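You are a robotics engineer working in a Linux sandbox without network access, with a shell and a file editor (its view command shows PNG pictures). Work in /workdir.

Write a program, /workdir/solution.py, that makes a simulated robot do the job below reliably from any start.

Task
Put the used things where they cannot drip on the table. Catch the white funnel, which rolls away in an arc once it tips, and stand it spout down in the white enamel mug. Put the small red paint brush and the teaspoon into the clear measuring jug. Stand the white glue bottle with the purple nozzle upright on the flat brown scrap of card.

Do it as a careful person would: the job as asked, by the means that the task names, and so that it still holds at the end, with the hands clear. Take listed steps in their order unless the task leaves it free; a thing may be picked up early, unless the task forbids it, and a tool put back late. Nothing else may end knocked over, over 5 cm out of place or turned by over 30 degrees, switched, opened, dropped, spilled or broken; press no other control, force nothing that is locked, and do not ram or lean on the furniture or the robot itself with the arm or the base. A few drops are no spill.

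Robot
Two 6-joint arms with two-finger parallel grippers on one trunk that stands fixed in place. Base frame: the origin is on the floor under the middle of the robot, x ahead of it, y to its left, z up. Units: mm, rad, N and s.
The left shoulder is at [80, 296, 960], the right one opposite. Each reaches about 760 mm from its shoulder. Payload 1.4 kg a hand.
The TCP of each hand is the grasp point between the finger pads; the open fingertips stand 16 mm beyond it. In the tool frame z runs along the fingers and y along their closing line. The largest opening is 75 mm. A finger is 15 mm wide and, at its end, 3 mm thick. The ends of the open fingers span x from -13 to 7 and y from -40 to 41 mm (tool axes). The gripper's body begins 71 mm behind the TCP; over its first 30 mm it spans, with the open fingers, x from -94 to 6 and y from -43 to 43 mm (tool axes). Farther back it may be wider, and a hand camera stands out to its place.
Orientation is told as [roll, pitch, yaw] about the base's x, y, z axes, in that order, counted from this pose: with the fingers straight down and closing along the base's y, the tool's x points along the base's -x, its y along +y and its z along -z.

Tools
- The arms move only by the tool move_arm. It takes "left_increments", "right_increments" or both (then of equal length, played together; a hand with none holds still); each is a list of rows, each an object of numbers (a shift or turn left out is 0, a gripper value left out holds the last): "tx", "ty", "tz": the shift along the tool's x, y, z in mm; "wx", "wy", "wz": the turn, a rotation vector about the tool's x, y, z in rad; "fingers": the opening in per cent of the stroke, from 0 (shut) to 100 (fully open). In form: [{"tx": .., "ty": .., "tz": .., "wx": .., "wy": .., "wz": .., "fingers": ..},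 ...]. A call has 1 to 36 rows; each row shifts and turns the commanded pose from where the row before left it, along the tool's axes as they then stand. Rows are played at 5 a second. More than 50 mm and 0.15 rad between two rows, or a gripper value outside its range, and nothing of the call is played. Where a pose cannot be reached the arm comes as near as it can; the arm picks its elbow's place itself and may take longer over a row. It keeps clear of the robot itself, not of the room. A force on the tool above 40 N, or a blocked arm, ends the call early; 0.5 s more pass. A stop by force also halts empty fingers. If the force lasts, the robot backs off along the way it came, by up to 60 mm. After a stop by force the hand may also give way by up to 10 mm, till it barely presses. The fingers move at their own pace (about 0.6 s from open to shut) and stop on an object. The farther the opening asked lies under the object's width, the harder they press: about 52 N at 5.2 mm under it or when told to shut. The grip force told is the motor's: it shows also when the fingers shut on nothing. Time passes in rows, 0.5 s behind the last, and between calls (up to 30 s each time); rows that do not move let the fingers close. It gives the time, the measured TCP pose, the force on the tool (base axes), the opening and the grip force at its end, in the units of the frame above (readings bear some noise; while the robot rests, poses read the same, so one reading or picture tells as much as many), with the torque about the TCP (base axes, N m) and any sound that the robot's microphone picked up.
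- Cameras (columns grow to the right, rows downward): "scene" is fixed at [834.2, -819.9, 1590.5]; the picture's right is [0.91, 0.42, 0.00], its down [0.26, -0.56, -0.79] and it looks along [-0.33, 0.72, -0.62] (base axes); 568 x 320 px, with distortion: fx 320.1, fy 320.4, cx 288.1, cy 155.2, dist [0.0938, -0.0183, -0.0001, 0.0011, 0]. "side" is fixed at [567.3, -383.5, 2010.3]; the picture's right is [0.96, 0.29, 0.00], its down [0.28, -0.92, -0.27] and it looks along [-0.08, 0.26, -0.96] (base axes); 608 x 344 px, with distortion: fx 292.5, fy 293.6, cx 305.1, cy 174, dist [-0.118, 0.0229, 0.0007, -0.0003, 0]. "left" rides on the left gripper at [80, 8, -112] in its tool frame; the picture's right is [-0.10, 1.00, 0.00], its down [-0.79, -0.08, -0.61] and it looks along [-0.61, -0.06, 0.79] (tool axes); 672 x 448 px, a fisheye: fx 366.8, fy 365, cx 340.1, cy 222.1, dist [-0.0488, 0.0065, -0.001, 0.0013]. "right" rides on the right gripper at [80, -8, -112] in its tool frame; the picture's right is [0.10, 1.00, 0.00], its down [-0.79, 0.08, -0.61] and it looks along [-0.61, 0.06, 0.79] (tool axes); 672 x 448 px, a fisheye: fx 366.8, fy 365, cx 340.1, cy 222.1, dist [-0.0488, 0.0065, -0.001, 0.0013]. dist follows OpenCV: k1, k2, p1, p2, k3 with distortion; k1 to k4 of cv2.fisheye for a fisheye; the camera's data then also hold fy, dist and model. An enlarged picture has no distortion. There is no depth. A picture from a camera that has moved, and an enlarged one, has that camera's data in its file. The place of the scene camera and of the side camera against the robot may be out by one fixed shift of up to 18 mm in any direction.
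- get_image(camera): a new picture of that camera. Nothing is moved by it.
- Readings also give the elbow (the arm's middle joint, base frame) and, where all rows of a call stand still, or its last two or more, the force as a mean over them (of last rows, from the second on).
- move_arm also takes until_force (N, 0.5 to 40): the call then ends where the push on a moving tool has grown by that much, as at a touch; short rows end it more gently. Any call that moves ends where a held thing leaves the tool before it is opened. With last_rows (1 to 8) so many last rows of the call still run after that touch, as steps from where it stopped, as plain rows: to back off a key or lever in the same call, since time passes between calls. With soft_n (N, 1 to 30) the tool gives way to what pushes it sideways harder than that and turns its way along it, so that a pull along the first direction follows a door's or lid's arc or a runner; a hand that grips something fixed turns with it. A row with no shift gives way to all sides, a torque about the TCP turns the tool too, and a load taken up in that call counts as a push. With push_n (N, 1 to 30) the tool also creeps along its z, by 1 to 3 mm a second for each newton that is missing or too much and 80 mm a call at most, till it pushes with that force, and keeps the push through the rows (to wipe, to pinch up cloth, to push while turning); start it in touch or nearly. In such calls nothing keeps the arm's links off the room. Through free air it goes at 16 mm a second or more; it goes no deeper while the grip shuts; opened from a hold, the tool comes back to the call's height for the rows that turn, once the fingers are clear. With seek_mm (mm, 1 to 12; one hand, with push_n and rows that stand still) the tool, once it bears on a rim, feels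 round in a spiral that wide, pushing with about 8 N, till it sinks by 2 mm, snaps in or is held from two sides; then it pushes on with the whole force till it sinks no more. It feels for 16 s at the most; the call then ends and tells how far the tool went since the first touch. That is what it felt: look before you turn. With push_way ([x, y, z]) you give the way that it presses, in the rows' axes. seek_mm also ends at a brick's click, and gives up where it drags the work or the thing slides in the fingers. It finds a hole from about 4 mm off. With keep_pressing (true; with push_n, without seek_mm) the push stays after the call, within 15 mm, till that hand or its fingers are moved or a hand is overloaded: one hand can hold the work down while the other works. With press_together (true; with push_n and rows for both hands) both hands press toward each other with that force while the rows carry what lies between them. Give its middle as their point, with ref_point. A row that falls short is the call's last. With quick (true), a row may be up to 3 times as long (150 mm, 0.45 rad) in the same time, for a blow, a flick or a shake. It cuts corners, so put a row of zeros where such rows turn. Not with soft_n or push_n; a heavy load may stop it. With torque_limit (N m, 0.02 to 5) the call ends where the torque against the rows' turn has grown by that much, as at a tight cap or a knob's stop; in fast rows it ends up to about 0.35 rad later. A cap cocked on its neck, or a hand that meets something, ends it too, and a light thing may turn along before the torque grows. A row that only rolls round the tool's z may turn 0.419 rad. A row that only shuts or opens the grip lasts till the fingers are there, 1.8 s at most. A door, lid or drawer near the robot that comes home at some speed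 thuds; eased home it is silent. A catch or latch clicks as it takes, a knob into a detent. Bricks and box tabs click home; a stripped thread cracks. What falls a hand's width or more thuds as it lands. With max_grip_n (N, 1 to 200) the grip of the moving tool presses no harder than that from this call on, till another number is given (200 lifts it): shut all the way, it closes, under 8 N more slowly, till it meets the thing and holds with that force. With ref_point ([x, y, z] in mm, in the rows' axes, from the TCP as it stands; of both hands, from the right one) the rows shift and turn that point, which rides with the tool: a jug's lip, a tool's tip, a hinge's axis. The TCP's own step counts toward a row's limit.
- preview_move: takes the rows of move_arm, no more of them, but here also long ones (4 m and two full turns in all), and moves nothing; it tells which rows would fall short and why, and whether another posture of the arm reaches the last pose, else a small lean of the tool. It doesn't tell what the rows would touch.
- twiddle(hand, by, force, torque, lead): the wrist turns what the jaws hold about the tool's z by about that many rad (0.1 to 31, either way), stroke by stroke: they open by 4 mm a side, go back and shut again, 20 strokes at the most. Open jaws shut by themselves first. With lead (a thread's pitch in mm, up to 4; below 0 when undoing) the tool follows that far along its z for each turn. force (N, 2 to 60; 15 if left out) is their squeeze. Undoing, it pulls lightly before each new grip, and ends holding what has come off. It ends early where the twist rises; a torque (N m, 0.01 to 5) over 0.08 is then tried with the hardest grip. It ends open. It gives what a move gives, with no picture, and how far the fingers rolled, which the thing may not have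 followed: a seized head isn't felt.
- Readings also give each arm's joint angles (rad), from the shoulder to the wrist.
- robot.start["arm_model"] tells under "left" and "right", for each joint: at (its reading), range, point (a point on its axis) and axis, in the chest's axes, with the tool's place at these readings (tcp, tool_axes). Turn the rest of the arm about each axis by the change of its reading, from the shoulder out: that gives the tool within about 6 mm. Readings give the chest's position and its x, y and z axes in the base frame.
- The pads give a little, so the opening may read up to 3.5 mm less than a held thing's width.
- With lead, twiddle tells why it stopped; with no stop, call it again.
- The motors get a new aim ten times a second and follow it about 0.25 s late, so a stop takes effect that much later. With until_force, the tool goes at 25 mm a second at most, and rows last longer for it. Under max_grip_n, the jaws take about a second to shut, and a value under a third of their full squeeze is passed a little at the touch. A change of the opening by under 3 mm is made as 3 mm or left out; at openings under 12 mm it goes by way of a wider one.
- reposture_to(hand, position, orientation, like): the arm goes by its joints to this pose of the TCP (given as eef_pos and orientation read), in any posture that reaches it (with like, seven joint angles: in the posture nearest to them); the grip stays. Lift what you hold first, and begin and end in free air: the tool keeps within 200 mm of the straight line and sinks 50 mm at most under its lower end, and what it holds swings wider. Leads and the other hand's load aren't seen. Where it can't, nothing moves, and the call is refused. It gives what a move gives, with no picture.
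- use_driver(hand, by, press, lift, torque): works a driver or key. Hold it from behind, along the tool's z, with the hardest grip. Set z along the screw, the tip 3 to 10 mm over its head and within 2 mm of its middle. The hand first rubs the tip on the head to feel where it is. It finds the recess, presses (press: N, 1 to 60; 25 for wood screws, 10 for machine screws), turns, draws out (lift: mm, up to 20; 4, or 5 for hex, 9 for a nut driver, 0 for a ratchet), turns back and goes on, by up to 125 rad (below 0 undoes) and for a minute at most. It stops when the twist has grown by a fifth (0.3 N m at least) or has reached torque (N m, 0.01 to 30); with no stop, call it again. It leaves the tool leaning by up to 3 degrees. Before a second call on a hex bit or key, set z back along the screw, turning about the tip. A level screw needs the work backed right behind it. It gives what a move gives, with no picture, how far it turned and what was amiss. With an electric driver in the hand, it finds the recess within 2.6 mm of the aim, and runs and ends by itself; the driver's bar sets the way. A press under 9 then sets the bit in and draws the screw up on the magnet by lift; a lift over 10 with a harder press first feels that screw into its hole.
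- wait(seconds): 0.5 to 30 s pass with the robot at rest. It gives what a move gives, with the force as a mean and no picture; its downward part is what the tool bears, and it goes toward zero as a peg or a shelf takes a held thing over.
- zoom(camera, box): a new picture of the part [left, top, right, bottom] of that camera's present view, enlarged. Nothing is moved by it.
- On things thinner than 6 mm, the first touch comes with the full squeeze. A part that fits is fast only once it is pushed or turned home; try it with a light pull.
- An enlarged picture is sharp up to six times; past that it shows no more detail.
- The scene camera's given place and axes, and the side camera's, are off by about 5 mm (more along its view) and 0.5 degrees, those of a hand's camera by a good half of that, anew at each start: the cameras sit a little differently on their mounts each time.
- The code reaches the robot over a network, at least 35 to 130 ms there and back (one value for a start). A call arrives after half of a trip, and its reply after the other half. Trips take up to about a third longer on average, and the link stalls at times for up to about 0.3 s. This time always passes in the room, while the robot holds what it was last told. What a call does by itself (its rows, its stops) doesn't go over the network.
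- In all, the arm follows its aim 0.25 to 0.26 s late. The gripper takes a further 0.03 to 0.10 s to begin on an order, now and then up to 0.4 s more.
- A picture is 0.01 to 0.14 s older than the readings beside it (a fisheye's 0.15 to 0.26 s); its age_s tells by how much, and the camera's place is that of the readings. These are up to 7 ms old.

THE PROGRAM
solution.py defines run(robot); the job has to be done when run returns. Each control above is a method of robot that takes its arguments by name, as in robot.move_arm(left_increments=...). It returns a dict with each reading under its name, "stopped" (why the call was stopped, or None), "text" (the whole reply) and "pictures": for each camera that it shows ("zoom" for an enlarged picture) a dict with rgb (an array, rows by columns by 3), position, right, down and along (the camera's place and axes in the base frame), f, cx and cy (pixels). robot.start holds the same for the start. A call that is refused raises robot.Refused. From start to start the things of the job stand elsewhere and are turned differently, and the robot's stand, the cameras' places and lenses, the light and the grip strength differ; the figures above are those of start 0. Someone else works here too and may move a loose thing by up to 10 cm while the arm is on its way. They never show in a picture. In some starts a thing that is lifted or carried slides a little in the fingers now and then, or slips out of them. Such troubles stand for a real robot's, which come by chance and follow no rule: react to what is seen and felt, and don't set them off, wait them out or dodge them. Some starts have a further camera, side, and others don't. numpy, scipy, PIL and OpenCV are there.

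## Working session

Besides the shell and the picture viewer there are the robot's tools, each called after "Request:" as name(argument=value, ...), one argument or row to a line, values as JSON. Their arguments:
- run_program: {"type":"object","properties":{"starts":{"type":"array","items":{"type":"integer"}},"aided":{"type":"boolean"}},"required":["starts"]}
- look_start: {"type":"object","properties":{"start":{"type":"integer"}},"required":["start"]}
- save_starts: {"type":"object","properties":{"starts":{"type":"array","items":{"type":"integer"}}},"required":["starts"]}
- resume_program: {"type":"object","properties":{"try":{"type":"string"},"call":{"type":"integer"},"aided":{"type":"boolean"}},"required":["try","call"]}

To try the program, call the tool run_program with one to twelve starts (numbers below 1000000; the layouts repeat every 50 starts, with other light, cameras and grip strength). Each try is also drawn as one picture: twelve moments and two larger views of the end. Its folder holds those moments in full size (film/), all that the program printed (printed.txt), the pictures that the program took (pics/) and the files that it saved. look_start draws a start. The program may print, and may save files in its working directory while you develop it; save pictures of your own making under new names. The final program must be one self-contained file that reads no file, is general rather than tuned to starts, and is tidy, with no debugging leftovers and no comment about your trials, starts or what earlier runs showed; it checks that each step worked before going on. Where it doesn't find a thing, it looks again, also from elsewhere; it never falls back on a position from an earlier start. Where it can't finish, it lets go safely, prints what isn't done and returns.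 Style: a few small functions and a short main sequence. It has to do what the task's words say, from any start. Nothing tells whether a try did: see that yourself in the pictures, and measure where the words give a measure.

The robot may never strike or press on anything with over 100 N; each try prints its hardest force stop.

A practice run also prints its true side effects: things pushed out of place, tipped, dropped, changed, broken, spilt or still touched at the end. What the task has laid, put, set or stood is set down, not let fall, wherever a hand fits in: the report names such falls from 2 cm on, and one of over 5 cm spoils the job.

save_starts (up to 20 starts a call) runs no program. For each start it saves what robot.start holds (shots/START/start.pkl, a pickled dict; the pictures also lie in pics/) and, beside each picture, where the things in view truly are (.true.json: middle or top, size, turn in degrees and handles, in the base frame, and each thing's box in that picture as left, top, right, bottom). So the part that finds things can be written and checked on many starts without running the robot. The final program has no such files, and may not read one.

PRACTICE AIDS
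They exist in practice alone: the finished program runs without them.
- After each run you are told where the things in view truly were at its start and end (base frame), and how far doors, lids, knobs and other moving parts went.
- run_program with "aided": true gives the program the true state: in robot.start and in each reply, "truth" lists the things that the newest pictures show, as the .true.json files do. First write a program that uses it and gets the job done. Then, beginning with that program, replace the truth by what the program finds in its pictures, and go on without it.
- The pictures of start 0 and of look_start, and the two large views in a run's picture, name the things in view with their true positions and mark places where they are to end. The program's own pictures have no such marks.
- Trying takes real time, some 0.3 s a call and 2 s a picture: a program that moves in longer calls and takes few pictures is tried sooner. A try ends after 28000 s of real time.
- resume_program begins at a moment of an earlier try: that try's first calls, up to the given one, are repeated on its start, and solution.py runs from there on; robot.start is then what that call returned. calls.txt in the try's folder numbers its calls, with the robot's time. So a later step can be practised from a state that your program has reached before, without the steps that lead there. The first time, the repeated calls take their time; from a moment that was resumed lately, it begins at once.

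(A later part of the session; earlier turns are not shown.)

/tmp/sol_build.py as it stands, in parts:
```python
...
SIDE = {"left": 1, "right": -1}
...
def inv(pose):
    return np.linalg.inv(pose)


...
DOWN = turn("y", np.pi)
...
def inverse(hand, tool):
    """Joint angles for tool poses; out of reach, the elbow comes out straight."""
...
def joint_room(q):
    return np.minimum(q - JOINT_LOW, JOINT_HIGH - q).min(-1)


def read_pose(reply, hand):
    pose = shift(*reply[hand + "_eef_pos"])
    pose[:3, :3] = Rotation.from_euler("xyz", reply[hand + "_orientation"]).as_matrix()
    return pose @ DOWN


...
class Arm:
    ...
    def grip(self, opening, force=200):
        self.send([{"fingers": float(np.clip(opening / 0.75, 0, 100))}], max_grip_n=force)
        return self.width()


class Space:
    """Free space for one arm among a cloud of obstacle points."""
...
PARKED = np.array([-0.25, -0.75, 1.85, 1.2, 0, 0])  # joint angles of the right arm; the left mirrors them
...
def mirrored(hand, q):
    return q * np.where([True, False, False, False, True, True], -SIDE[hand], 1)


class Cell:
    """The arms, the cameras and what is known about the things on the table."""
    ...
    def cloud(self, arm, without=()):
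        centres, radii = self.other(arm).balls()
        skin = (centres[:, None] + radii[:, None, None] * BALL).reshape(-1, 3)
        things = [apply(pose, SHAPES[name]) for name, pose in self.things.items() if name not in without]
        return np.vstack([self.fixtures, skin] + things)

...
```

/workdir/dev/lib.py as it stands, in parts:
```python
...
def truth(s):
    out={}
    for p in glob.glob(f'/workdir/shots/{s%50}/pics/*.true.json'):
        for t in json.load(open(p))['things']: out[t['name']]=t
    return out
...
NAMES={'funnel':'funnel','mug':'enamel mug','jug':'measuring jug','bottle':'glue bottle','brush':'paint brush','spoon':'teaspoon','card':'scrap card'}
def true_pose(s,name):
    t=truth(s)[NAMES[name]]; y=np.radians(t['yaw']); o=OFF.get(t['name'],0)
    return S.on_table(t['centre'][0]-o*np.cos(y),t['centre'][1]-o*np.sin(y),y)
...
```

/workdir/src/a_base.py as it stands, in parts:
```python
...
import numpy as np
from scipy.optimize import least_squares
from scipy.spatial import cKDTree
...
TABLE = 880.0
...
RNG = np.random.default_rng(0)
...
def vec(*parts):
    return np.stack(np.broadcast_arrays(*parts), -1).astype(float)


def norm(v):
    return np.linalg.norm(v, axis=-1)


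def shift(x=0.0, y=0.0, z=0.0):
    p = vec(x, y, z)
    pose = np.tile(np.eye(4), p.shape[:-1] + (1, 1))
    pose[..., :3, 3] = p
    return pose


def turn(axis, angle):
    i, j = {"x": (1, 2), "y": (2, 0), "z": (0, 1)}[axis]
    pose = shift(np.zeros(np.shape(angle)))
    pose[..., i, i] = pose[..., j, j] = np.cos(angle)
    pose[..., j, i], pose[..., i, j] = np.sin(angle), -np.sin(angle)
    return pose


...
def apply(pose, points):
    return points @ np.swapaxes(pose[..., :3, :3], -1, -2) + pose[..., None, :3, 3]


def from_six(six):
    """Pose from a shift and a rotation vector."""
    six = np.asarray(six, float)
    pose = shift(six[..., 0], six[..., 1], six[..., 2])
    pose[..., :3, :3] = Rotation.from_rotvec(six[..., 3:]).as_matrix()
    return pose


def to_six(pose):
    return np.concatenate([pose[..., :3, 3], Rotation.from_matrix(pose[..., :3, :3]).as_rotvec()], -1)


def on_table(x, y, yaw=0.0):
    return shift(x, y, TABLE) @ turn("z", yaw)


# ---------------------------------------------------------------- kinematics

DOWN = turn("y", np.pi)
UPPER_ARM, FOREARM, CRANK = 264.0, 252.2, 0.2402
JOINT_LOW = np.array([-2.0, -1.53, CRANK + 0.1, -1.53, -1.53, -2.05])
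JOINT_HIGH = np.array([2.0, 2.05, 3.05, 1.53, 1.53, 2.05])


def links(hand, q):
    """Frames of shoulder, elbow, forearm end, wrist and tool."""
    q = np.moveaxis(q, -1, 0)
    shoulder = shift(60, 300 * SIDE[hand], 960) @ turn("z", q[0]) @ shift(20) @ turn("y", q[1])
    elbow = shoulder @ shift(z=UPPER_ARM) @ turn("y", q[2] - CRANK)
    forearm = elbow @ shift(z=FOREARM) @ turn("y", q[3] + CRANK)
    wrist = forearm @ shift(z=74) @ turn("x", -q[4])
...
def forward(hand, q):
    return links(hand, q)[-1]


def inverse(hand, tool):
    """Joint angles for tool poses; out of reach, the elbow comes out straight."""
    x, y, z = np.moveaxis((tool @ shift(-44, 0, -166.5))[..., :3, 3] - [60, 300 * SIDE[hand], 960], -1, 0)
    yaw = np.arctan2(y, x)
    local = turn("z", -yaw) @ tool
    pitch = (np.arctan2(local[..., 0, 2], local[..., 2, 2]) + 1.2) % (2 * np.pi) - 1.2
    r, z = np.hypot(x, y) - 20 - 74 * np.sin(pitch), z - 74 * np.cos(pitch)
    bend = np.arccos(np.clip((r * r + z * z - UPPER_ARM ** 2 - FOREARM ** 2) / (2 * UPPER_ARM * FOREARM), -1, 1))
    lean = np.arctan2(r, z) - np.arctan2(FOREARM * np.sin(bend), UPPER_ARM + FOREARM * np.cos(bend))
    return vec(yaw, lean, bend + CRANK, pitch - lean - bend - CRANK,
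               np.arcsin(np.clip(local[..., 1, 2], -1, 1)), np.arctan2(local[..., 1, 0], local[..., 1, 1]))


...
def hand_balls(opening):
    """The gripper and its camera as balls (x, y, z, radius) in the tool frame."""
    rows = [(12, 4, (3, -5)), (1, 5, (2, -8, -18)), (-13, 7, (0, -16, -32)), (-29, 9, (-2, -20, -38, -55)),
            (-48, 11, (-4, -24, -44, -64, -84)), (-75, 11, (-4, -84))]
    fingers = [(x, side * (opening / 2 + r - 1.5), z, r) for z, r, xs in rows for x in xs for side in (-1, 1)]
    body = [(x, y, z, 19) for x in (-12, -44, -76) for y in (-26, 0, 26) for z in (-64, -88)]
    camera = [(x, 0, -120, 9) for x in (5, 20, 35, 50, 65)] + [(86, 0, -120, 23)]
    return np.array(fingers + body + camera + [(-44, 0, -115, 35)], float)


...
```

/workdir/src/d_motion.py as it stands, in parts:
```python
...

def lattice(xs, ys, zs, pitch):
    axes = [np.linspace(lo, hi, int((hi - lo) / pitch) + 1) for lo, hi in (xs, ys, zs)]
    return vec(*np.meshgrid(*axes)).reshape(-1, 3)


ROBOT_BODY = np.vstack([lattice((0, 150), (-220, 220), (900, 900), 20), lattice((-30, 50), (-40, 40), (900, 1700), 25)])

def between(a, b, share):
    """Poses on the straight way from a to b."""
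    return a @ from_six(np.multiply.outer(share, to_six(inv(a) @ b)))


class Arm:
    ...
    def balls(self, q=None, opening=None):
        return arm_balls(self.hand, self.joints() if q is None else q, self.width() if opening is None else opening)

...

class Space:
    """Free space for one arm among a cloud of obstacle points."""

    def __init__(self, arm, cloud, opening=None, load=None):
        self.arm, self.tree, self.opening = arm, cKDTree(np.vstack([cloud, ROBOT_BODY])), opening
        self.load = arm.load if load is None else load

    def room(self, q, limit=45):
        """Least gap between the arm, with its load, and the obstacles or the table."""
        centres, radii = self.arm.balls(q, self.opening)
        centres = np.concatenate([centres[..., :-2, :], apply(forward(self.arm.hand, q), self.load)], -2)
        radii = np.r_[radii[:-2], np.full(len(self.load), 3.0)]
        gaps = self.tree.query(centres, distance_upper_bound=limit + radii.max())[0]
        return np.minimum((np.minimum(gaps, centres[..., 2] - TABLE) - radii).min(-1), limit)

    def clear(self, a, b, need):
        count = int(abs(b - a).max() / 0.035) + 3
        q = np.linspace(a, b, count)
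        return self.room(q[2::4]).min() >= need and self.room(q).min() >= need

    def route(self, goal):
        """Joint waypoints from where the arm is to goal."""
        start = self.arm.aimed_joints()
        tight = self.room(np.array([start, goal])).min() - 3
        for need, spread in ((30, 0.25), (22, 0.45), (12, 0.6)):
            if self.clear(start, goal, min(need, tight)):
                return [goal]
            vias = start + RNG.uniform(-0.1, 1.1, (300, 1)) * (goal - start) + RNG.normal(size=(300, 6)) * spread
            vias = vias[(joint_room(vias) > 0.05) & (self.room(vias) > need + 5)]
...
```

View /tmp/a.png

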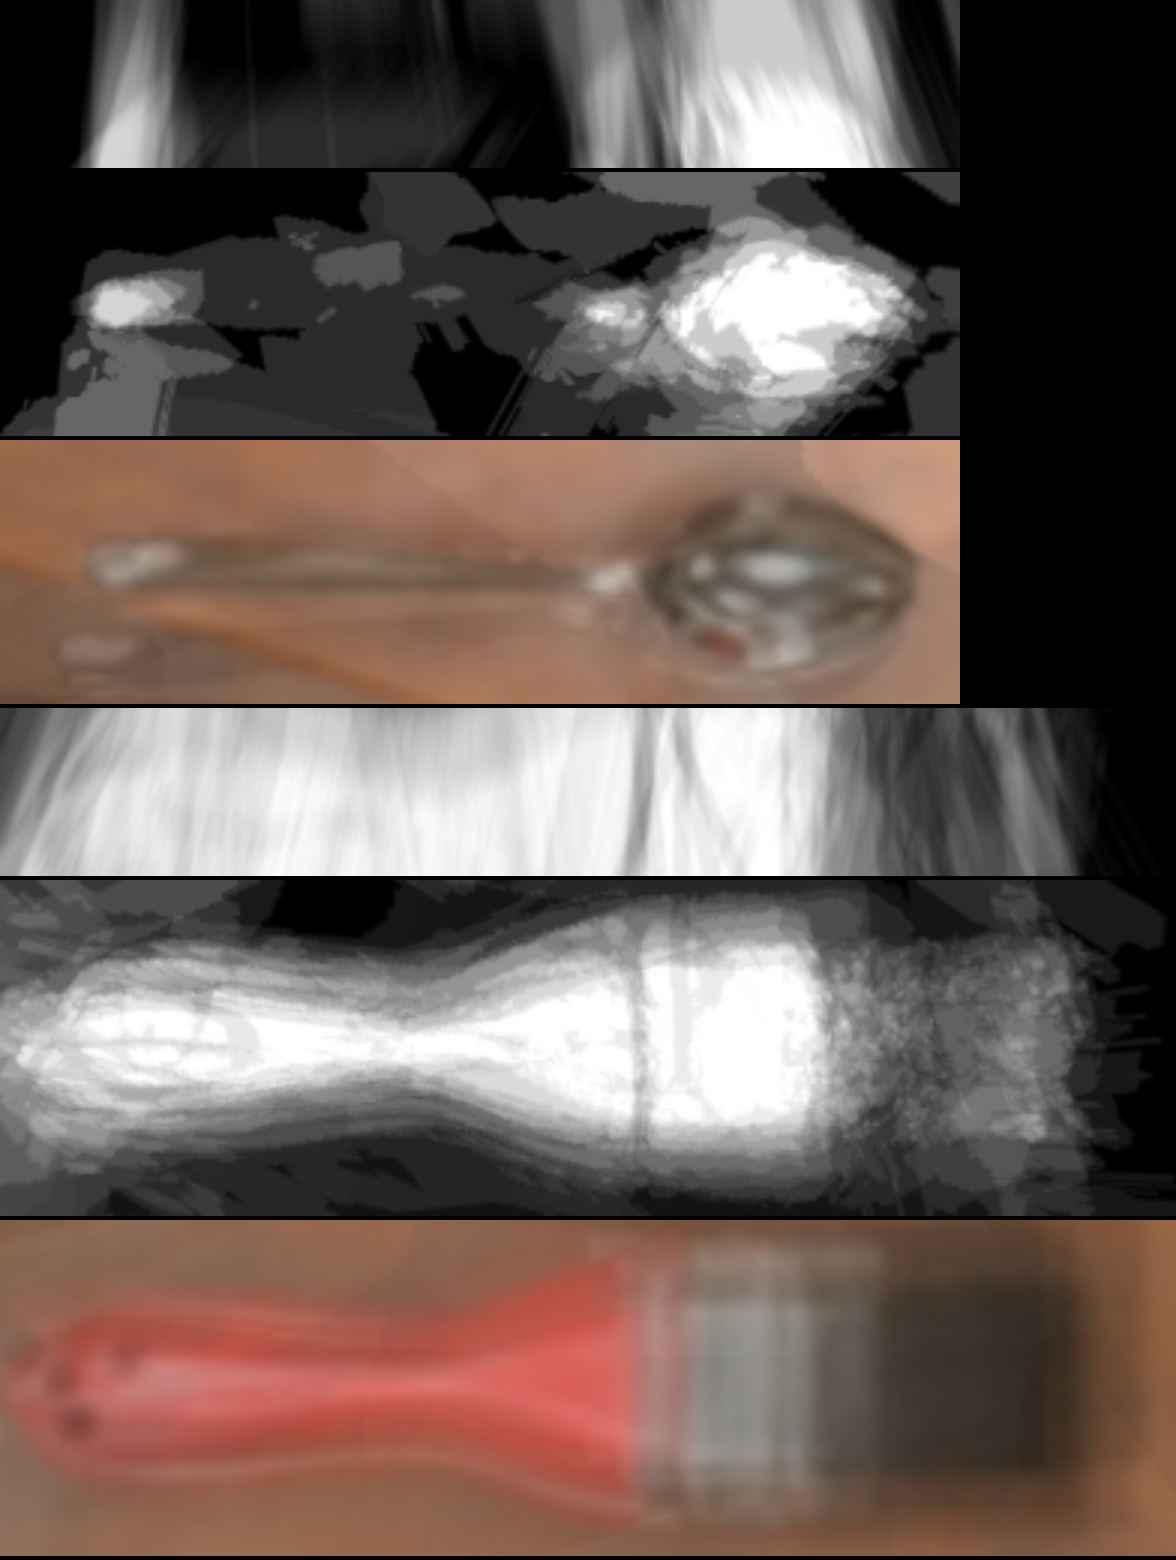

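```bash
cd /workdir && python - <<'EOF'
import re
p='src/a_base.py'; s=open(p).read()
s=s.replace('''def on_table(x, y, yaw=0.0):
    return shift(x, y, TABLE) @ turn("z", yaw)
''','''def on_table(x, y, yaw=0.0):
    return shift(x, y, TABLE) @ turn("z", yaw)


def lattice(xs, ys, zs, pitch):
    axes = [np.linspace(lo, hi, int((hi - lo) / pitch) + 1) for lo, hi in (xs, ys, zs)]
    return vec(*np.meshgrid(*axes)).reshape(-1, 3)


def evolve(merit, x, sigma, rounds, brood=240, keep=20, shrink=0.72):
    """The row of greatest merit, and that merit, found by mutating the best rows of x."""
    score = merit(x)
    for _ in range(rounds):
        best = np.argsort(-score)[:keep]
        young = x[RNG.choice(best, brood)] + RNG.normal(size=(brood, x.shape[1])) * sigma
        x, score, sigma = np.vstack([x[best], young]), np.r_[score[best], merit(young)], sigma * shrink
    return x[score.argmax()], score.max()
''')
s=s.replace('''    """Joint angles for tool poses; out of reach, the elbow comes out straight."""''','''    """Joint angles for tool poses; out of reach, the elbow comes out overstretched."""''')
s=s.replace('''    bend = np.arccos(np.clip((r * r + z * z - UPPER_ARM ** 2 - FOREARM ** 2) / (2 * UPPER_ARM * FOREARM), -1, 1))
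''','''    stretch = (r * r + z * z - UPPER_ARM ** 2 - FOREARM ** 2) / (2 * UPPER_ARM * FOREARM)
    bend = np.arccos(np.clip(stretch, -1, 1)) - np.maximum(stretch - 1, 0)
''')
s=s.replace('''    rows = [(12, 4, (3, -5)), (1, 5, (2, -8, -18)), (-13, 7, (0, -16, -32)), (-29, 9, (-2, -20, -38, -55)),
            (-48, 11, (-4, -24, -44, -64, -84)), (-75, 11, (-4, -84))]
    fingers = [(x, side * (opening / 2 + r - 1.5), z, r) for z, r, xs in rows for x in xs for side in (-1, 1)]
    body = [(x, y, z, 19) for x in (-12, -44, -76) for y in (-26, 0, 26) for z in (-64, -88)]
''','''    rows = [(12, 4, (3, -5)), (1, 5, (2, -8, -18)), (-13, 7, (1, -16, -32)), (-28, 9, (0, -20, -38, -55)),
            (-44, 11, (-2, -24, -44, -64, -84)), (-60, 14, (-3, -30, -57, -84))]
    fingers = [(x, side * (opening / 2 + r - 1.5), z, r) for z, r, xs in rows for x in xs for side in (-1, 1)]
    body = [(x, y, z, 19) for x in (-12, -44, -76) for y in (-26, 0, 26) for z in (-72, -90)]
''')
open(p,'w').write(s)
p='src/d_motion.py'; s=open(p).read()
s=s.replace('''def lattice(xs, ys, zs, pitch):
    axes = [np.linspace(lo, hi, int((hi - lo) / pitch) + 1) for lo, hi in (xs, ys, zs)]
    return vec(*np.meshgrid(*axes)).reshape(-1, 3)


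''','')
a=s.index('class Space:'); b=s.index('    def clear(self')
s=s[:a]+'''class Space:
    """Free space for one arm among a cloud of obstacle points."""

    def __init__(self, arm, cloud, opening=None):
        self.arm, self.tree, self.opening = arm, cKDTree(np.vstack([cloud, ROBOT_BODY])), opening

    def gaps(self, centres, radii, limit=45):
        return np.minimum(self.tree.query(centres, distance_upper_bound=limit + np.max(radii))[0] - radii, limit)

    def hand_room(self, q, touching=0):
        """Least gap of the arm from obstacles and table; so many of its first balls may touch the table."""
        centres, radii = self.arm.balls(q, self.opening)
        centres, radii = centres[..., :-2, :], radii[:-2]
        return np.minimum(self.gaps(centres, radii).min(-1), (centres[..., 2] - TABLE - radii)[..., touching:].min(-1))

    def room(self, q):
        """Least gap of the arm and of what it holds."""
        load = apply(forward(self.arm.hand, q), self.arm.load)
        return np.minimum(self.hand_room(q), np.minimum(self.gaps(load, 2), load[..., 2] - TABLE).min(-1, initial=99))

'''+s[b:]
open(p,'w').write(s)
EOF
cat > src/c_shapes.py <<'EOF'


# ---------------------------------------------------------------- shapes of the things

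def lathe(*rows, pitch=5.0):
    """Points and normals of a body with oval sections, from rows of z, half sizes along x and y, and x of the middle."""
    rows = np.array([(*row, row[1], 0)[:4] if len(row) == 2 else (*row, 0)[:4] for row in rows], float)
    run = np.r_[0, np.cumsum(norm(np.diff(rows[:, :3], axis=0)))]
    fine = np.array([np.interp(np.arange(0, run[-1], 0.1), run, column) for column in rows.T]).T
    fine = gaussian_filter1d(fine, 5, axis=0, mode="nearest")
    slope = np.gradient(fine, axis=0)
    bend = abs(np.gradient(np.unwrap(np.arctan2(slope[:, 0], slope[:, 2]))))
    index = np.unique(np.cumsum(norm(slope[:, :3]) / pitch + bend / 0.3).astype(int), return_index=True)[1]
    points, normals = [], []
    for (z, a, b, x), (dz, da, db, dx) in zip(fine[index], slope[index]):
        angle = np.linspace(0, 2 * np.pi, max(24, int(6 * max(a, b) / pitch)), endpoint=False)
        c, s = np.cos(angle), np.sin(angle)
        reach = np.hypot(a * c, b * s) + 1e-6
        points.append(vec(x + a * a * c / reach, b * b * s / reach, z))
        normals.append(vec(c * dz, s * dz, -(a * da * c * c + b * db * s * s) / reach - dx * c))
    normals = np.vstack(normals)
    return np.vstack(points), normals / norm(normals)[:, None]


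def loop(x, z, wide, high, thick):
    """Points of a handle: half an oval in the plane y = 0."""
    angle, y = np.meshgrid(np.linspace(-1.5, 1.5, 24), [-thick, thick])
    return vec(x + wide * np.cos(angle), y, z + high * np.sin(angle)).reshape(-1, 3)


def thinned(points, pitch):
    return points[np.unique(np.round(points / pitch), axis=0, return_index=True)[1]]


# Each thing's z axis points up when the thing is where it belongs; handles and the funnel's tab point along x.
BODIES = {
    "funnel": lathe((0, 4), (0, 6), (52, 8.2), (117, 55.5), (117, 57.5), (125, 57.5), (125, 54)),
    "mug": lathe((0, 36), (0, 39), (4, 41), (76, 41), (78, 43), (80, 42), (80, 39)),
    "jug": lathe((0, 45), (0, 48), (145, 59), (145, 56)),
    "bottle": lathe((0, 28, 16), (0, 31, 19), (4, 33, 21), (105, 33, 21), (128, 15, 14), (132, 14.5), (149, 14.5),
                    (151, 7), (175, 2.5), (175, 1)),
    "brush": lathe((0, 1, 16), (0, 4, 19), (38, 6, 20), (40, 6.5, 20.5), (78, 6.5, 20.5), (80, 6, 19), (104, 5, 8),
                   (120, 5, 6.5), (150, 5, 11.5), (166, 4, 10), (176, 1, 2)),
    "spoon": lathe((0, 1, 2, 2), (8, 3, 10), (24, 5, 14.5, -2), (38, 3, 10, -1), (46, 1.5, 3, 2), (62, 1.5, 2, 5),
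                   (100, 1.5, 3.5, 2), (132, 1.5, 4.5, -4), (140, 1, 2, -5)),
}
EXTRAS = {"funnel": lattice((58, 77), (-11, 11), (124, 124), 5), "mug": loop(41, 48, 34, 26, 5),
          "jug": np.vstack([loop(55, 85, 46, 48, 8), lattice((-72, -58), (-8, 8), (145, 145), 5)])}
SHAPES = {name: thinned(np.vstack([points, EXTRAS.get(name, points[:0])]), 4) for name, (points, _) in BODIES.items()}
SHAPES["card"] = np.zeros((0, 3))
FLAT = turn("y", -np.pi / 2)
RESTS = {"funnel": [shift(z=125) @ turn("x", np.pi), shift(55, 0, 5.5) @ turn("y", -1.155)],
         "bottle": [shift(), shift(88, 0, 21) @ FLAT @ turn("z", np.pi / 2)],
         "brush": [shift(88, 0, 6.5) @ FLAT], "spoon": [shift(70, 0, 7) @ FLAT],
         "mug": [shift()], "jug": [shift()], "card": [shift()]}
EOF
sed -i 's/^from scipy.optimize import least_squares/from scipy.ndimage import gaussian_filter1d\nfrom scipy.optimize import least_squares/' src/a_base.py
sed -i '/^SHAPES = {}/d' src/e_cell.py
cd dev && python -c "
from lib import *
for n in SHAPES: print(n,len(SHAPES[n]),len(BODIES.get(n,[[]])[0]))
for n,rs in RESTS.items():
  for r in rs:
    if len(SHAPES[n]): p=apply(r,SHAPES[n]); print(n,p.min(0),p.max(0))
"
```

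```text
funnel 1131 2322
mug 1000 1660
jug 2079 2668
bottle 1070 1909
brush 460 1248
spoon 193 936
card 0 0
funnel [-57.49 -57.49   0.  ] [ 77.    57.49 125.  ]
funnel [-81.81 -57.49   0.8 ] [ 56.67  57.49 126.03]
bottle [-32.96 -20.96   0.  ] [ 33.    20.96 174.59]
bottle [-86.59 -32.96   0.04] [88.   33.   41.96]
brush [-85.92 -19.54   0.  ] [88.   19.54 13.  ]
spoon [-68.78 -14.09   0.37] [69.86 14.03 13.37]
mug [-42.72 -42.78   0.  ] [74.93 42.78 80.  ]
jug [-72.   -58.87   0.  ] [100.9   58.87 145.  ]
```

```bash
cd /workdir && cat > src/g_plans.py <<'EOF'


# ---------------------------------------------------------------- grips, goals and plans

BACK = shift(z=-60)  # from a grip to where the approach begins and the retreat ends
FINGER_BALLS = 24


class Family:
    """Poses with their costs, made from parameters that lie between limits."""

    def __init__(self, make, *limits, **facts):
        self.make, (self.low, self.high) = make, np.reshape(limits, (-1, 2)).T
        self.__dict__.update(facts)

    def __call__(self, shares):
        return self.make(*(self.low + np.clip(shares, 0, 1) * (self.high - self.low)).T)


def across(height, azimuth, lean, flip):
    """A pinch across the thing's axis; at lean 0 the fingers point down that axis."""
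    return shift(z=height) @ turn("z", azimuth) @ turn("y", lean) @ DOWN @ turn("z", np.pi * (flip > 0))


def by_handle(heights, opening, width, cost=0):
    return Family(lambda height, side, lean, flip: (across(height, side, lean, flip), 30 * abs(side) + 3 * abs(lean - 1.4) + cost),
                  heights, (-0.45, 0.45), (1.0, 2.2), (-1, 1), opening=opening, width=width)


def by_rim(azimuth, swing, flip):
    wall = turn("z", azimuth) @ shift(52.5, 0, 113) @ turn("y", 0.45) @ turn("x", swing)
    return wall @ DOWN @ turn("z", np.pi / 2 * np.sign(flip)), 8 * abs(swing)


ANY = (-np.pi, np.pi)
SPOUT = Family(lambda height, azimuth, lean, flip: (across(height, azimuth, lean, flip), 3 * abs(lean - 2.1)),
               (24, 30), ANY, (1.6, 2.7), (-1, 1), opening=60, width=(7, 19))
RIM = Family(by_rim, (0.7, 5.6), (-0.6, 0.6), (-1, 1), opening=42, width=(0, 14))
GRIPS = {
    "funnel": [SPOUT],
    "brush": [by_handle((146, 152), 55, (14, 27))],
    "spoon": [by_handle((108, 118), 32, (2, 11))],
    "bottle": [Family(lambda height, lean, flip: (across(height, 0, lean, flip), 0.1 * height - 8),
                      (75, 94), (-1.6, 1.6), (-1, 1), opening=75, width=(36, 46))],
}


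def stood(x, y, z, azimuth, lean, spin):
    return shift(x, y, z) @ turn("z", azimuth) @ turn("y", lean) @ turn("z", spin)


def in_mug(cell):
    return Family(lambda spin: (cell.things["mug"] @ stood(0, 0, 7, 0, 0, spin), 0), ANY, rise=95)


def in_jug(cell):
    def make(x, y, z, *turns):
        return cell.things["jug"] @ stood(x, y, z, *turns), 0.5 * (z - 8)
    return Family(make, (-36, 36), (-36, 36), (8, 30), ANY, (0, 0.6), ANY, rise=155)


def on_card(cell):
    def make(x, y, spin):
        return cell.things["card"] @ stood(x, y, 3, 0, 0, spin), 0.15 * abs(x) + 0.6 * abs(y)
    return Family(make, (-24, 24), (-14, 14), ANY, rise=45)


def offered(taker):
    """The funnel in the air between the arms, its mouth toward the taker."""
    def make(x, y, z, azimuth, lean, spin):
        return stood(x, SIDE[taker.hand] * y, z, SIDE[taker.hand] * azimuth, lean, spin), 5 * abs(azimuth - 1.9)
    return Family(make, (440, 520), (-70, 10), (1080, 1180), (1.5, 2.3), (1.2, 1.9), ANY, rise=0)


def above_table(tool):
    """Draw tool poses back till the fingertips are no lower than the table."""
    tips = apply(tool, vec([7, 7, -8, -8], [6, -6, 6, -6], 16))[..., 2].min(-1)
    return tool @ shift(z=-np.maximum(TABLE - tips, 0) / np.maximum(-tool[..., 2, 2], 0.3))


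def safety(space, tool, rise, thing=None):
    """How much room, in mm, the arm has to come to these tool poses and leave them, backward and upward."""
    lifts = shift(z=np.linspace(0, rise, 4))
    q = inverse(space.arm.hand, np.concatenate([(tool @ BACK)[:, None], lifts @ tool[:, None]], 1))
    room = np.minimum(100 * joint_room(q).min(1), 16)
    good = room > 2
    room[good] = np.minimum(room[good], space.hand_room(q[good], FINGER_BALLS).min(1) + 2)
    if thing is not None:
        good = room > 2
        points = apply(lifts[:3] @ thing[1][good, None], thinned(SHAPES[thing[0]], 9))
        room[good] = np.minimum(room[good], 1.5 * space.gaps(points, 1, 12).min((1, 2)))
    return room - 30 * (~good)


def plan(cell, arm, name, grip, goal, held=None):
    """The best (merit, tool pose for the pick, tool pose for the release), or None."""
    pose, count = cell.things[name], len(grip.low)
    here = Space(arm, cell.cloud(arm), grip.opening)
    there = Space(arm, cell.cloud(arm, without=[name]), grip.opening)

    def tools(x):
        (grasp, cost), (target, extra) = grip(x[:, :count]), goal(x[:, count:])
        first = above_table(pose @ grasp) if held is None else (pose @ held)[None]
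        return first, target @ inv(pose) @ first, target, extra + (cost if held is None else 0)

    def rooms(x):
        first, last, target, cost = tools(x)
        start = safety(here, first, 70) if held is None else np.full(len(x), 16.0)
        end = np.full(len(x), -200.0)
        end[start > 2] = safety(there, last[start > 2], goal.rise, (name, target[start > 2]))
        return np.array([start, end]), cost

    def merit(x):
        room, cost = rooms(x)
        return (room + 5 * np.minimum(room - 5, 0)).sum(0) - cost

    x, score = evolve(merit, RNG.uniform(size=(2500, count + len(goal.low))), 0.16, 9)
    first, last = (tool[0] for tool in tools(x[None])[:2])
    return (score, first, last) if rooms(x[None])[0].min() > 3 else None
EOF
cat > dev/t_plan.py <<'EOF'
from lib import *
def fake(s):
    r=types.SimpleNamespace(start=pickle.load(open(f'/workdir/shots/{s}/start.pkl','rb')))
    cell=Cell(r); cell.fixtures=np.zeros((0,3))
    for n in NAMES: cell.things[n]=true_pose(s,n)@RESTS[n][0]
    for a in cell.arms.values(): put(a,mirrored(a.hand,PARKED))
    return cell
def put(a,q):
    T=forward(a.hand,q); a.command=T; a.reply=dict(a.reply); a.reply[a.hand+'_eef_pos']=T[:3,3]; a.reply[a.hand+'_orientation']=Rotation.from_matrix((T@DOWN)[:3,:3]).as_euler('xyz')
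if __name__=='__main__':
  for s in range(int(sys.argv[1]),int(sys.argv[2])):
    cell=fake(s); L,R=cell.arms['left'],cell.arms['right']; t=time.time(); o=[]
    def f(p): return '%5.1f'%p[0] if p else '  -  '
    p=plan(cell,R,'funnel',SPOUT,offered(L)); o.append('fun '+f(p))
    if p:
        cell.things['funnel']=p[2]@inv(p[1])@cell.things['funnel']; put(R,inverse('right',p[2]))
        o.append(f(plan(cell,L,'funnel',RIM,in_mug(cell)))); put(R,mirrored('right',PARKED))
    else: o.append('     ')
    cell.things['funnel']=cell.things['mug']@shift(z=5)
    for n in ('brush','spoon'): o.append(n+' '+f(plan(cell,R,n,GRIPS[n][0],in_jug(cell))))
    o.append('bottle '+f(plan(cell,L,'bottle',GRIPS['bottle'][0],on_card(cell))))
    print(s,*o,'%.1fs'%(time.time()-t),flush=True)
EOF
cd dev && (python t_plan.py 0 25 > /tmp/o1 & python t_plan.py 25 50 > /tmp/o2; wait; cat /tmp/o1 /tmp/o2)
```

```text
0 fun  32.0  20.4 brush  22.2 spoon   -   bottle  31.2 15.3s
1 fun  32.0   -   brush  31.9 spoon   -   bottle   -   13.1s
2 fun  31.7   -   brush  29.1 spoon   -   bottle  32.0 10.8s
3 fun  32.0   -   brush  30.1 spoon   -   bottle  31.8 14.1s
4 fun  32.0   -   brush  32.0 spoon   -   bottle  30.5 10.3s
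5 fun  32.0   -   brush  30.7 spoon  22.5 bottle   -   19.5s
6 fun  32.0   -   brush  31.6 spoon  12.7 bottle  31.8 17.6s
7 fun  32.0   -   brush  11.9 spoon   -   bottle  31.7 9.9s
8 fun  32.0  10.1 brush  26.0 spoon   -   bottle  22.8 11.8s
9 fun  32.0   -   brush  26.1 spoon   -   bottle  30.7 12.7s
10 fun  32.0   -   brush  28.6 spoon   -   bottle  30.4 17.1s
11 fun  32.0   -   brush  29.7 spoon   -   bottle  29.4 14.2s
12 fun  32.0  13.0 brush  18.5 spoon   -   bottle  31.9 18.1s
13 fun  32.0   -   brush  17.9 spoon   -   bottle  31.7 11.0s
14 fun  32.0   -   brush  30.3 spoon   -   bottle  30.5 13.8s
15 fun  32.0   6.9 brush  32.0 spoon   -   bottle   -   15.4s
16 fun  31.5   -   brush  26.3 spoon   4.4 bottle  31.5 12.5s
17 fun  32.0   -   brush  24.3 spoon   -   bottle  17.3 12.3s
18 fun  32.0   -   brush  31.9 spoon   4.6 bottle   -   12.2s
19 fun  32.0   -   brush  27.3 spoon  -2.2 bottle   -   14.5s
20 fun  32.0   8.0 brush  31.0 spoon   -   bottle  31.2 13.2s
21 fun  32.0   6.5 brush  30.4 spoon   -   bottle  31.4 13.8s
22 fun  32.0   -   brush  25.4 spoon   -   bottle  31.1 12.1s
23 fun  32.0   -   brush  29.2 spoon   -   bottle   -   11.4s
24 fun  32.0  14.7 brush   9.1 spoon  25.4 bottle   9.8 16.1s
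25 fun  32.0   -   brush  31.9 spoon  19.3 bottle  31.9 13.1s
26 fun  32.0   -   brush  31.9 spoon   -   bottle   -   11.1s
27 fun  32.0  16.9 brush  31.4 spoon   -   bottle   7.4 17.8s
28 fun  32.0   -   brush  31.9 spoon   -   bottle   -   8.6s
29 fun  32.0  19.3 brush  31.2 spoon   -   bottle  31.8 16.1s
30 fun  32.0  16.8 brush   -   spoon  -4.9 bottle  31.6 15.9s
31 fun  32.0  17.0 brush  28.8 spoon   -   bottle   -   11.8s
32 fun  31.9  10.0 brush  32.0 spoon   -   bottle   -   12.7s
33 fun  32.0  10.0 brush  29.8 spoon  16.9 bottle  31.8 13.0s
34 fun  32.0   -   brush  31.4 spoon  -5.5 bottle   -   14.1s
35 fun  32.0   -   brush  30.0 spoon   1.4 bottle  30.6 13.6s
36 fun  32.0   -   brush  31.4 spoon  -3.5 bottle  31.5 13.1s
37 fun  31.8  11.9 brush   -   spoon   -   bottle  24.7 12.3s
38 fun  32.0   7.6 brush  29.1 spoon   -   bottle  31.9 16.8s
39 fun  32.0   -   brush   -   spoon  16.7 bottle   -   13.2s
40 fun  32.0   -   brush   -   spoon   -   bottle  31.6 13.8s
41 fun  31.1   -   brush  25.9 spoon   -   bottle   -   7.7s
42 fun  32.0   -   brush   -   spoon   -   bottle  30.4 10.4s
43 fun  32.0   -   brush  28.5 spoon   -   bottle  31.7 12.7s
44 fun  32.0   -   brush  31.7 spoon  27.1 bottle  31.2 11.7s
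45 fun  32.0  11.9 brush  31.9 spoon   4.9 bottle   -   15.8s
46 fun  32.0   -   brush  30.8 spoon   -   bottle  27.9 17.2s
47 fun  32.0  11.4 brush  28.3 spoon   -   bottle  31.8 12.7s
48 fun  32.0   8.2 brush  24.7 spoon   3.1 bottle  31.9 14.9s
49 fun  32.0   -   brush  23.1 spoon   -   bottle  29.9 15.0s
```

```bash
cd /workdir && python - <<'EOF'
p='src/g_plans.py'; s=open(p).read()
a=s.index('def safety(')
s=s[:a]+'''def raised(arm, thing, rise, sway):
    """A thing's poses lifted, and leant about its origin toward the arm."""
    x, y, z = thing[:, :3, 3].T
    pivot = shift(x, y, z) @ turn("z", np.arctan2(y - 300 * SIDE[arm.hand], x - 60))
    return shift(z=rise) @ pivot @ turn("y", -sway) @ inv(pivot) @ thing


def safety(space, tool, hover, load=None):
    """How much room, in mm, the arm has at these tool poses, behind them and on the way up to hover."""
    way = between(tool, hover, np.linspace(0, 1, 4))
    q = inverse(space.arm.hand, np.concatenate([way, [tool @ BACK]]))
    room = np.minimum(100 * joint_room(q).min(0), 16)
    good = room > 2
    room[good] = np.minimum(room[good], space.hand_room(q[:, good], FINGER_BALLS, 14).min(0) + 2)
    if load is not None:
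        good = room > 2
        room[good] = np.minimum(room[good], 1.5 * space.gaps(apply(way[:, good], load[good]), 1, 11).min((0, 2)))
    return room - 30 * (~good)


def plan(cell, arm, name, grip, goal, held=None):
    """The best merit and tool poses (grip, lifted, release, above it), or None. Held is the grip already taken."""
    pose, count, points = cell.things[name], len(grip.low), thinned(SHAPES[name], 11)
    here = Space(arm, cell.cloud(arm), grip.opening)
    there = Space(arm, cell.cloud(arm, without=[name]), grip.opening)

    def weigh(x):
        (grasp, cost), (target, extra) = grip(x[:, :count]), goal(x[:, count:-1])
        first = above_table(pose @ grasp) if held is None else np.array([pose @ held] * len(x))
        hold, sway = inv(pose) @ first, np.clip(x[:, -1], 0, 1) * goal.sway
        tools = np.array([first, shift(-12, 0, 50) @ first, target @ hold, raised(arm, target, goal.rise, sway) @ hold])
        room = np.full((2, len(x)), 16.0)
        if held is None:
            room[0], extra = safety(here, *tools[:2]), extra + cost
        good = room[0] > 2
        room[1] = -200
        room[1, good] = safety(there, *tools[2:, good], apply(inv(hold[good]), points))
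        return (room + 5 * np.minimum(room - 5, 0)).sum(0) - extra - 5 * sway, room, tools

    x = evolve(lambda x: weigh(x)[0], RNG.uniform(size=(2000, count + len(goal.low) + 1)), 0.16, 10, 200)[0]
    merit, room, tools = weigh(x[None])
    plan.last = x, room
    return (merit[0], *tools[:, 0]) if room.min() > 3 else None
'''
s=s.replace('BACK = shift(z=-60)','BACK = shift(z=-55)')
s=s.replace('''    return Family(lambda spin: (cell.things["mug"] @ stood(0, 0, 7, 0, 0, spin), 0), ANY, rise=95)''','''    def make(*turns):
        return cell.things["mug"] @ stood(0, 0, 7, *turns), 0
    return Family(make, ANY, (0, 0.06), ANY, rise=92, sway=0.7)''')
s=s.replace('rise=155)','rise=155, sway=0.5)').replace('rise=45)','rise=45, sway=0.15)').replace('rise=0)','rise=0, sway=0)')
s=s.replace("5 * abs(azimuth - 1.9)","8 * abs(azimuth - 2.3) + 8 * abs(lean - 1.4)").replace("(1.5, 2.3), (1.2, 1.9)","(1.9, 2.6), (1.0, 1.8)")
s=s.replace("(108, 118)","(112, 122)")
open(p,'w').write(s)
p='src/d_motion.py'; s=open(p).read()
s=s.replace('''    return a @ from_six(np.multiply.outer(share, to_six(inv(a) @ b)))''','''    return a @ from_six(np.multiply.outer(share, to_six(inv(a) @ b)))''')
s=s.replace('''    def gaps(self, centres, radii, limit=45):
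        return np.minimum(self.tree.query(centres, distance_upper_bound=limit + np.max(radii))[0] - radii, limit)

    def hand_room(self, q, touching=0):''','''    def gaps(self, centres, radii, limit=45):
        return np.minimum(self.tree.query(centres, distance_upper_bound=limit + np.max(radii))[0] - radii, limit)

    def hand_room(self, q, touching=0, limit=45):''')
s=s.replace('''        centres, radii = centres[..., :-2, :], radii[:-2]
        return np.minimum(self.gaps(centres, radii).min(-1), (centres[..., 2] - TABLE - radii)[..., touching:].min(-1))''','''        centres, radii = centres[..., :-2, :], radii[:-2]
        gaps = [self.gaps(centres[..., part, :], radii[part], limit).min(-1) for part in (radii < 12, radii >= 12)]
        return np.min(gaps + [(centres[..., 2] - TABLE - radii)[..., touching:].min(-1)], 0)''')
s=s.replace("cKDTree(np.vstack([cloud, ROBOT_BODY]))","cKDTree(np.vstack([cloud, ROBOT_BODY]), 32)")
open(p,'w').write(s)
p='src/a_base.py'; s=open(p).read()
s=s.replace('''    pose[..., :3, :3] = Rotation.from_rotvec(six[..., 3:]).as_matrix()
''','''    pose[..., :3, :3] = Rotation.from_rotvec(six[..., 3:].reshape(-1, 3)).as_matrix().reshape(six.shape[:-1] + (3, 3))
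''')
open(p,'w').write(s)
p='dev/t_plan.py'; s=open(p).read()
s=s.replace("p[2]@inv(p[1])","p[3]@inv(p[1])").replace("inverse('right',p[2])","inverse('right',p[3])").replace("else '  -  '","else '  -  '+str(plan.last[1][:,0].round())")
open(p,'w').write(s)
EOF
cd dev && (python t_plan.py 0 25 > /tmp/o1 & python t_plan.py 25 50 > /tmp/o2; wait; cat /tmp/o1 /tmp/o2)
```

```text
0 fun  32.0  20.9 brush  22.9 spoon  21.8 bottle  31.2 6.3s
1 fun  32.0  20.5 brush  30.6 spoon   -  [13.  2.] bottle   -  [  -4. -200.] 6.3s
2 fun  31.9  17.9 brush  30.4 spoon  -6.5 bottle  30.3 5.3s
3 fun  32.0  22.3 brush  29.0 spoon   4.0 bottle  31.8 6.0s
4 fun  32.0  20.9 brush  32.0 spoon   5.8 bottle  31.0 5.3s
5 fun  32.0  21.5 brush  31.6 spoon  21.0 bottle   -  [  -4. -200.] 7.2s
6 fun  32.0  17.9 brush  32.0 spoon  16.9 bottle  29.9 7.9s
7 fun  32.0  21.3 brush  14.2 spoon   0.6 bottle  29.7 5.2s
8 fun  32.0  21.5 brush  25.4 spoon   -  [12.  3.] bottle  24.2 5.5s
9 fun  32.0  21.0 brush  27.0 spoon  -7.8 bottle  26.4 5.6s
10 fun  32.0  17.6 brush  29.2 spoon   -  [ 13. -28.] bottle  28.8 6.4s
11 fun  32.0  20.3 brush  30.2 spoon   -  [13.  2.] bottle  26.9 6.1s
12 fun  32.0  22.5 brush  21.0 spoon   5.2 bottle  27.1 7.4s
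13 fun  32.0  17.4 brush  22.0 spoon  12.0 bottle  31.6 5.8s
14 fun  32.0  17.7 brush  30.9 spoon   -  [13.  2.] bottle  30.4 7.0s
15 fun  32.0  18.4 brush  31.7 spoon  25.2 bottle   -  [  6. -46.] 6.5s
16 fun  31.7  19.8 brush  27.4 spoon  15.9 bottle  29.4 6.2s
17 fun  32.0  21.8 brush  25.5 spoon   -  [12.  2.] bottle  23.2 6.2s
18 fun  32.0  21.0 brush  31.8 spoon  17.3 bottle   -  [  2. -75.] 5.9s
19 fun  32.0  20.7 brush  31.7 spoon  11.7 bottle   -  [ -42. -200.] 5.4s
20 fun  32.0  21.1 brush  31.8 spoon   -  [ 14. -28.] bottle  29.3 6.0s
21 fun  32.0  22.1 brush  30.3 spoon   -  [ 14. -28.] bottle  29.8 6.1s
22 fun  32.0  20.9 brush  26.3 spoon  -8.7 bottle  28.9 5.6s
23 fun  32.0  20.3 brush  29.9 spoon   -  [ 13. -28.] bottle   -  [ -33. -200.] 5.3s
24 fun  32.0  20.5 brush  12.8 spoon  25.5 bottle  17.5 6.2s
25 fun  32.0  20.9 brush  31.5 spoon  22.6 bottle  30.1 6.5s
26 fun  32.0  21.1 brush  31.4 spoon   -  [13.  2.] bottle   -  [  2. -36.] 6.7s
27 fun  32.0  21.4 brush  30.4 spoon   -  [13.  3.] bottle  19.0 7.0s
28 fun  32.0  21.3 brush  31.1 spoon   -  [ 13. -28.] bottle   -  [ -29. -200.] 4.7s
29 fun  32.0  21.8 brush  31.4 spoon   -  [ 14. -28.] bottle  29.7 7.1s
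30 fun  32.0  21.2 brush   -  [16.  2.] spoon   2.7 bottle  31.5 6.7s
31 fun  32.0  21.0 brush  30.8 spoon   7.0 bottle   -  [  8. -66.] 5.8s
32 fun  32.0  20.6 brush  31.7 spoon   -  [12.  1.] bottle   -  [   0. -200.] 5.6s
33 fun  32.0  20.8 brush  29.5 spoon  25.1 bottle  31.2 7.2s
34 fun  32.0  21.4 brush  30.0 spoon  -1.0 bottle   -  [ -38. -200.] 5.1s
35 fun  32.0  22.7 brush  29.9 spoon  17.3 bottle  27.7 7.6s
36 fun  32.0  16.5 brush  31.0 spoon  10.9 bottle  30.7 7.1s
37 fun  32.0  16.8 brush  20.2 spoon   -  [ 13. -28.] bottle  25.1 6.0s
38 fun  32.0  21.8 brush  31.7 spoon  10.0 bottle  29.3 7.7s
39 fun  32.0  21.2 brush   9.2 spoon  24.5 bottle   -  [  -2. -200.] 5.6s
40 fun  32.0  20.5 brush  14.2 spoon   -  [13.  3.] bottle  31.1 6.7s
41 fun  31.4  22.3 brush  25.9 spoon   -  [ 13. -28.] bottle   -  [  2. -63.] 4.9s
42 fun  32.0  20.7 brush   -  [16.  2.] spoon  -7.1 bottle  28.6 5.1s
43 fun  32.0  21.9 brush  29.4 spoon   -  [13.  2.] bottle  31.6 6.5s
44 fun  32.0  17.7 brush  32.0 spoon  24.3 bottle  31.2 6.0s
45 fun  32.0  21.6 brush  31.3 spoon  21.8 bottle   -  [  2. -70.] 6.8s
46 fun  32.0  21.3 brush  28.9 spoon   -  [13.  3.] bottle  28.9 7.0s
47 fun  32.0  20.4 brush  29.8 spoon   7.1 bottle  31.5 6.4s
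48 fun  32.0  20.2 brush  22.3 spoon   5.0 bottle  31.3 6.6s
49 fun  32.0  21.7 brush  26.1 spoon  17.9 bottle  31.3 6.3s
```

```bash
cd /workdir && cat > dev/t_handy.py <<'EOF'
from t_plan import *
s=int(sys.argv[1])
cell=fake(s); R=cell.arms['right']; print('jug',cell.things['jug'][:2,3])
cell.things={k:cell.things[k] for k in ('jug',)}
for x,y in ((400,-120),(460,-120),(420,-300)):
    o=[]
    for yaw in range(0,360,30):
        cell.things['spoon']=on_table(x,y,np.radians(yaw))@RESTS['spoon'][0]
        p=plan(cell,R,'spoon',GRIPS['spoon'][0],in_jug(cell)); o.append('%5.0f'%p[0] if p else '    -')
    print(x,y,*o,flush=True)
EOF
cd dev && (python t_handy.py 0 > /tmp/o1 & python t_handy.py 10 > /tmp/o2; wait; cat /tmp/o1 /tmp/o2); python - <<'EOF'
from lib import *
for s in range(50):
    t=truth(s); print(s,*[(n,t[NAMES[n]]['centre'][:2],t[NAMES[n]]['yaw']) for n in ('spoon','bottle')]) if s in (1,5,8,10,15,18,19,20,21,23,28) else 0
EOF
```

```text
jug [ 675.97 -380.64]
400 -120     -     -    -2    13    21    11     -     7    -4    16    25    22
460 -120     5    -3     1    22    17     8     -     -    -3     9    19    22
420 -300     -    -2    22    22    11    15     9    14    16    19    24     -
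jug [ 708.46 -338.99]
400 -120   -17     1    -1    23    16    14    -1    10     -    14    21    19
460 -120     2    -3     -    17    18     3    -4     0     2    10    19    18
420 -300     1     -    19    17    15    11     -     9    15    19    19     -
1 ('spoon', [481.0, 38.0], 85.0) ('bottle', [494.0, 313.0], -120.0)
5 ('spoon', [403.0, -59.0], -47.0) ('bottle', [500.0, 336.0], 69.0)
8 ('spoon', [515.0, -121.0], 1.0) ('bottle', [376.0, 327.0], 118.0)
10 ('spoon', [479.0, -172.0], -171.0) ('bottle', [475.0, 204.0], 129.0)
15 ('spoon', [460.0, -110.0], -33.0) ('bottle', [369.0, 270.0], 97.0)
18 ('spoon', [426.0, -98.0], 114.0) ('bottle', [429.0, 251.0], 76.0)
19 ('spoon', [565.0, -150.0], 68.0) ('bottle', [473.0, 380.0], 98.0)
20 ('spoon', [454.0, 67.0], -112.0) ('bottle', [443.0, 389.0], -129.0)
21 ('spoon', [583.0, -74.0], -172.0) ('bottle', [470.0, 151.0], 136.0)
23 ('spoon', [481.0, -233.0], 173.0) ('bottle', [476.0, 222.0], 70.0)
28 ('spoon', [503.0, -139.0], -154.0) ('bottle', [430.0, 256.0], -100.0)
```

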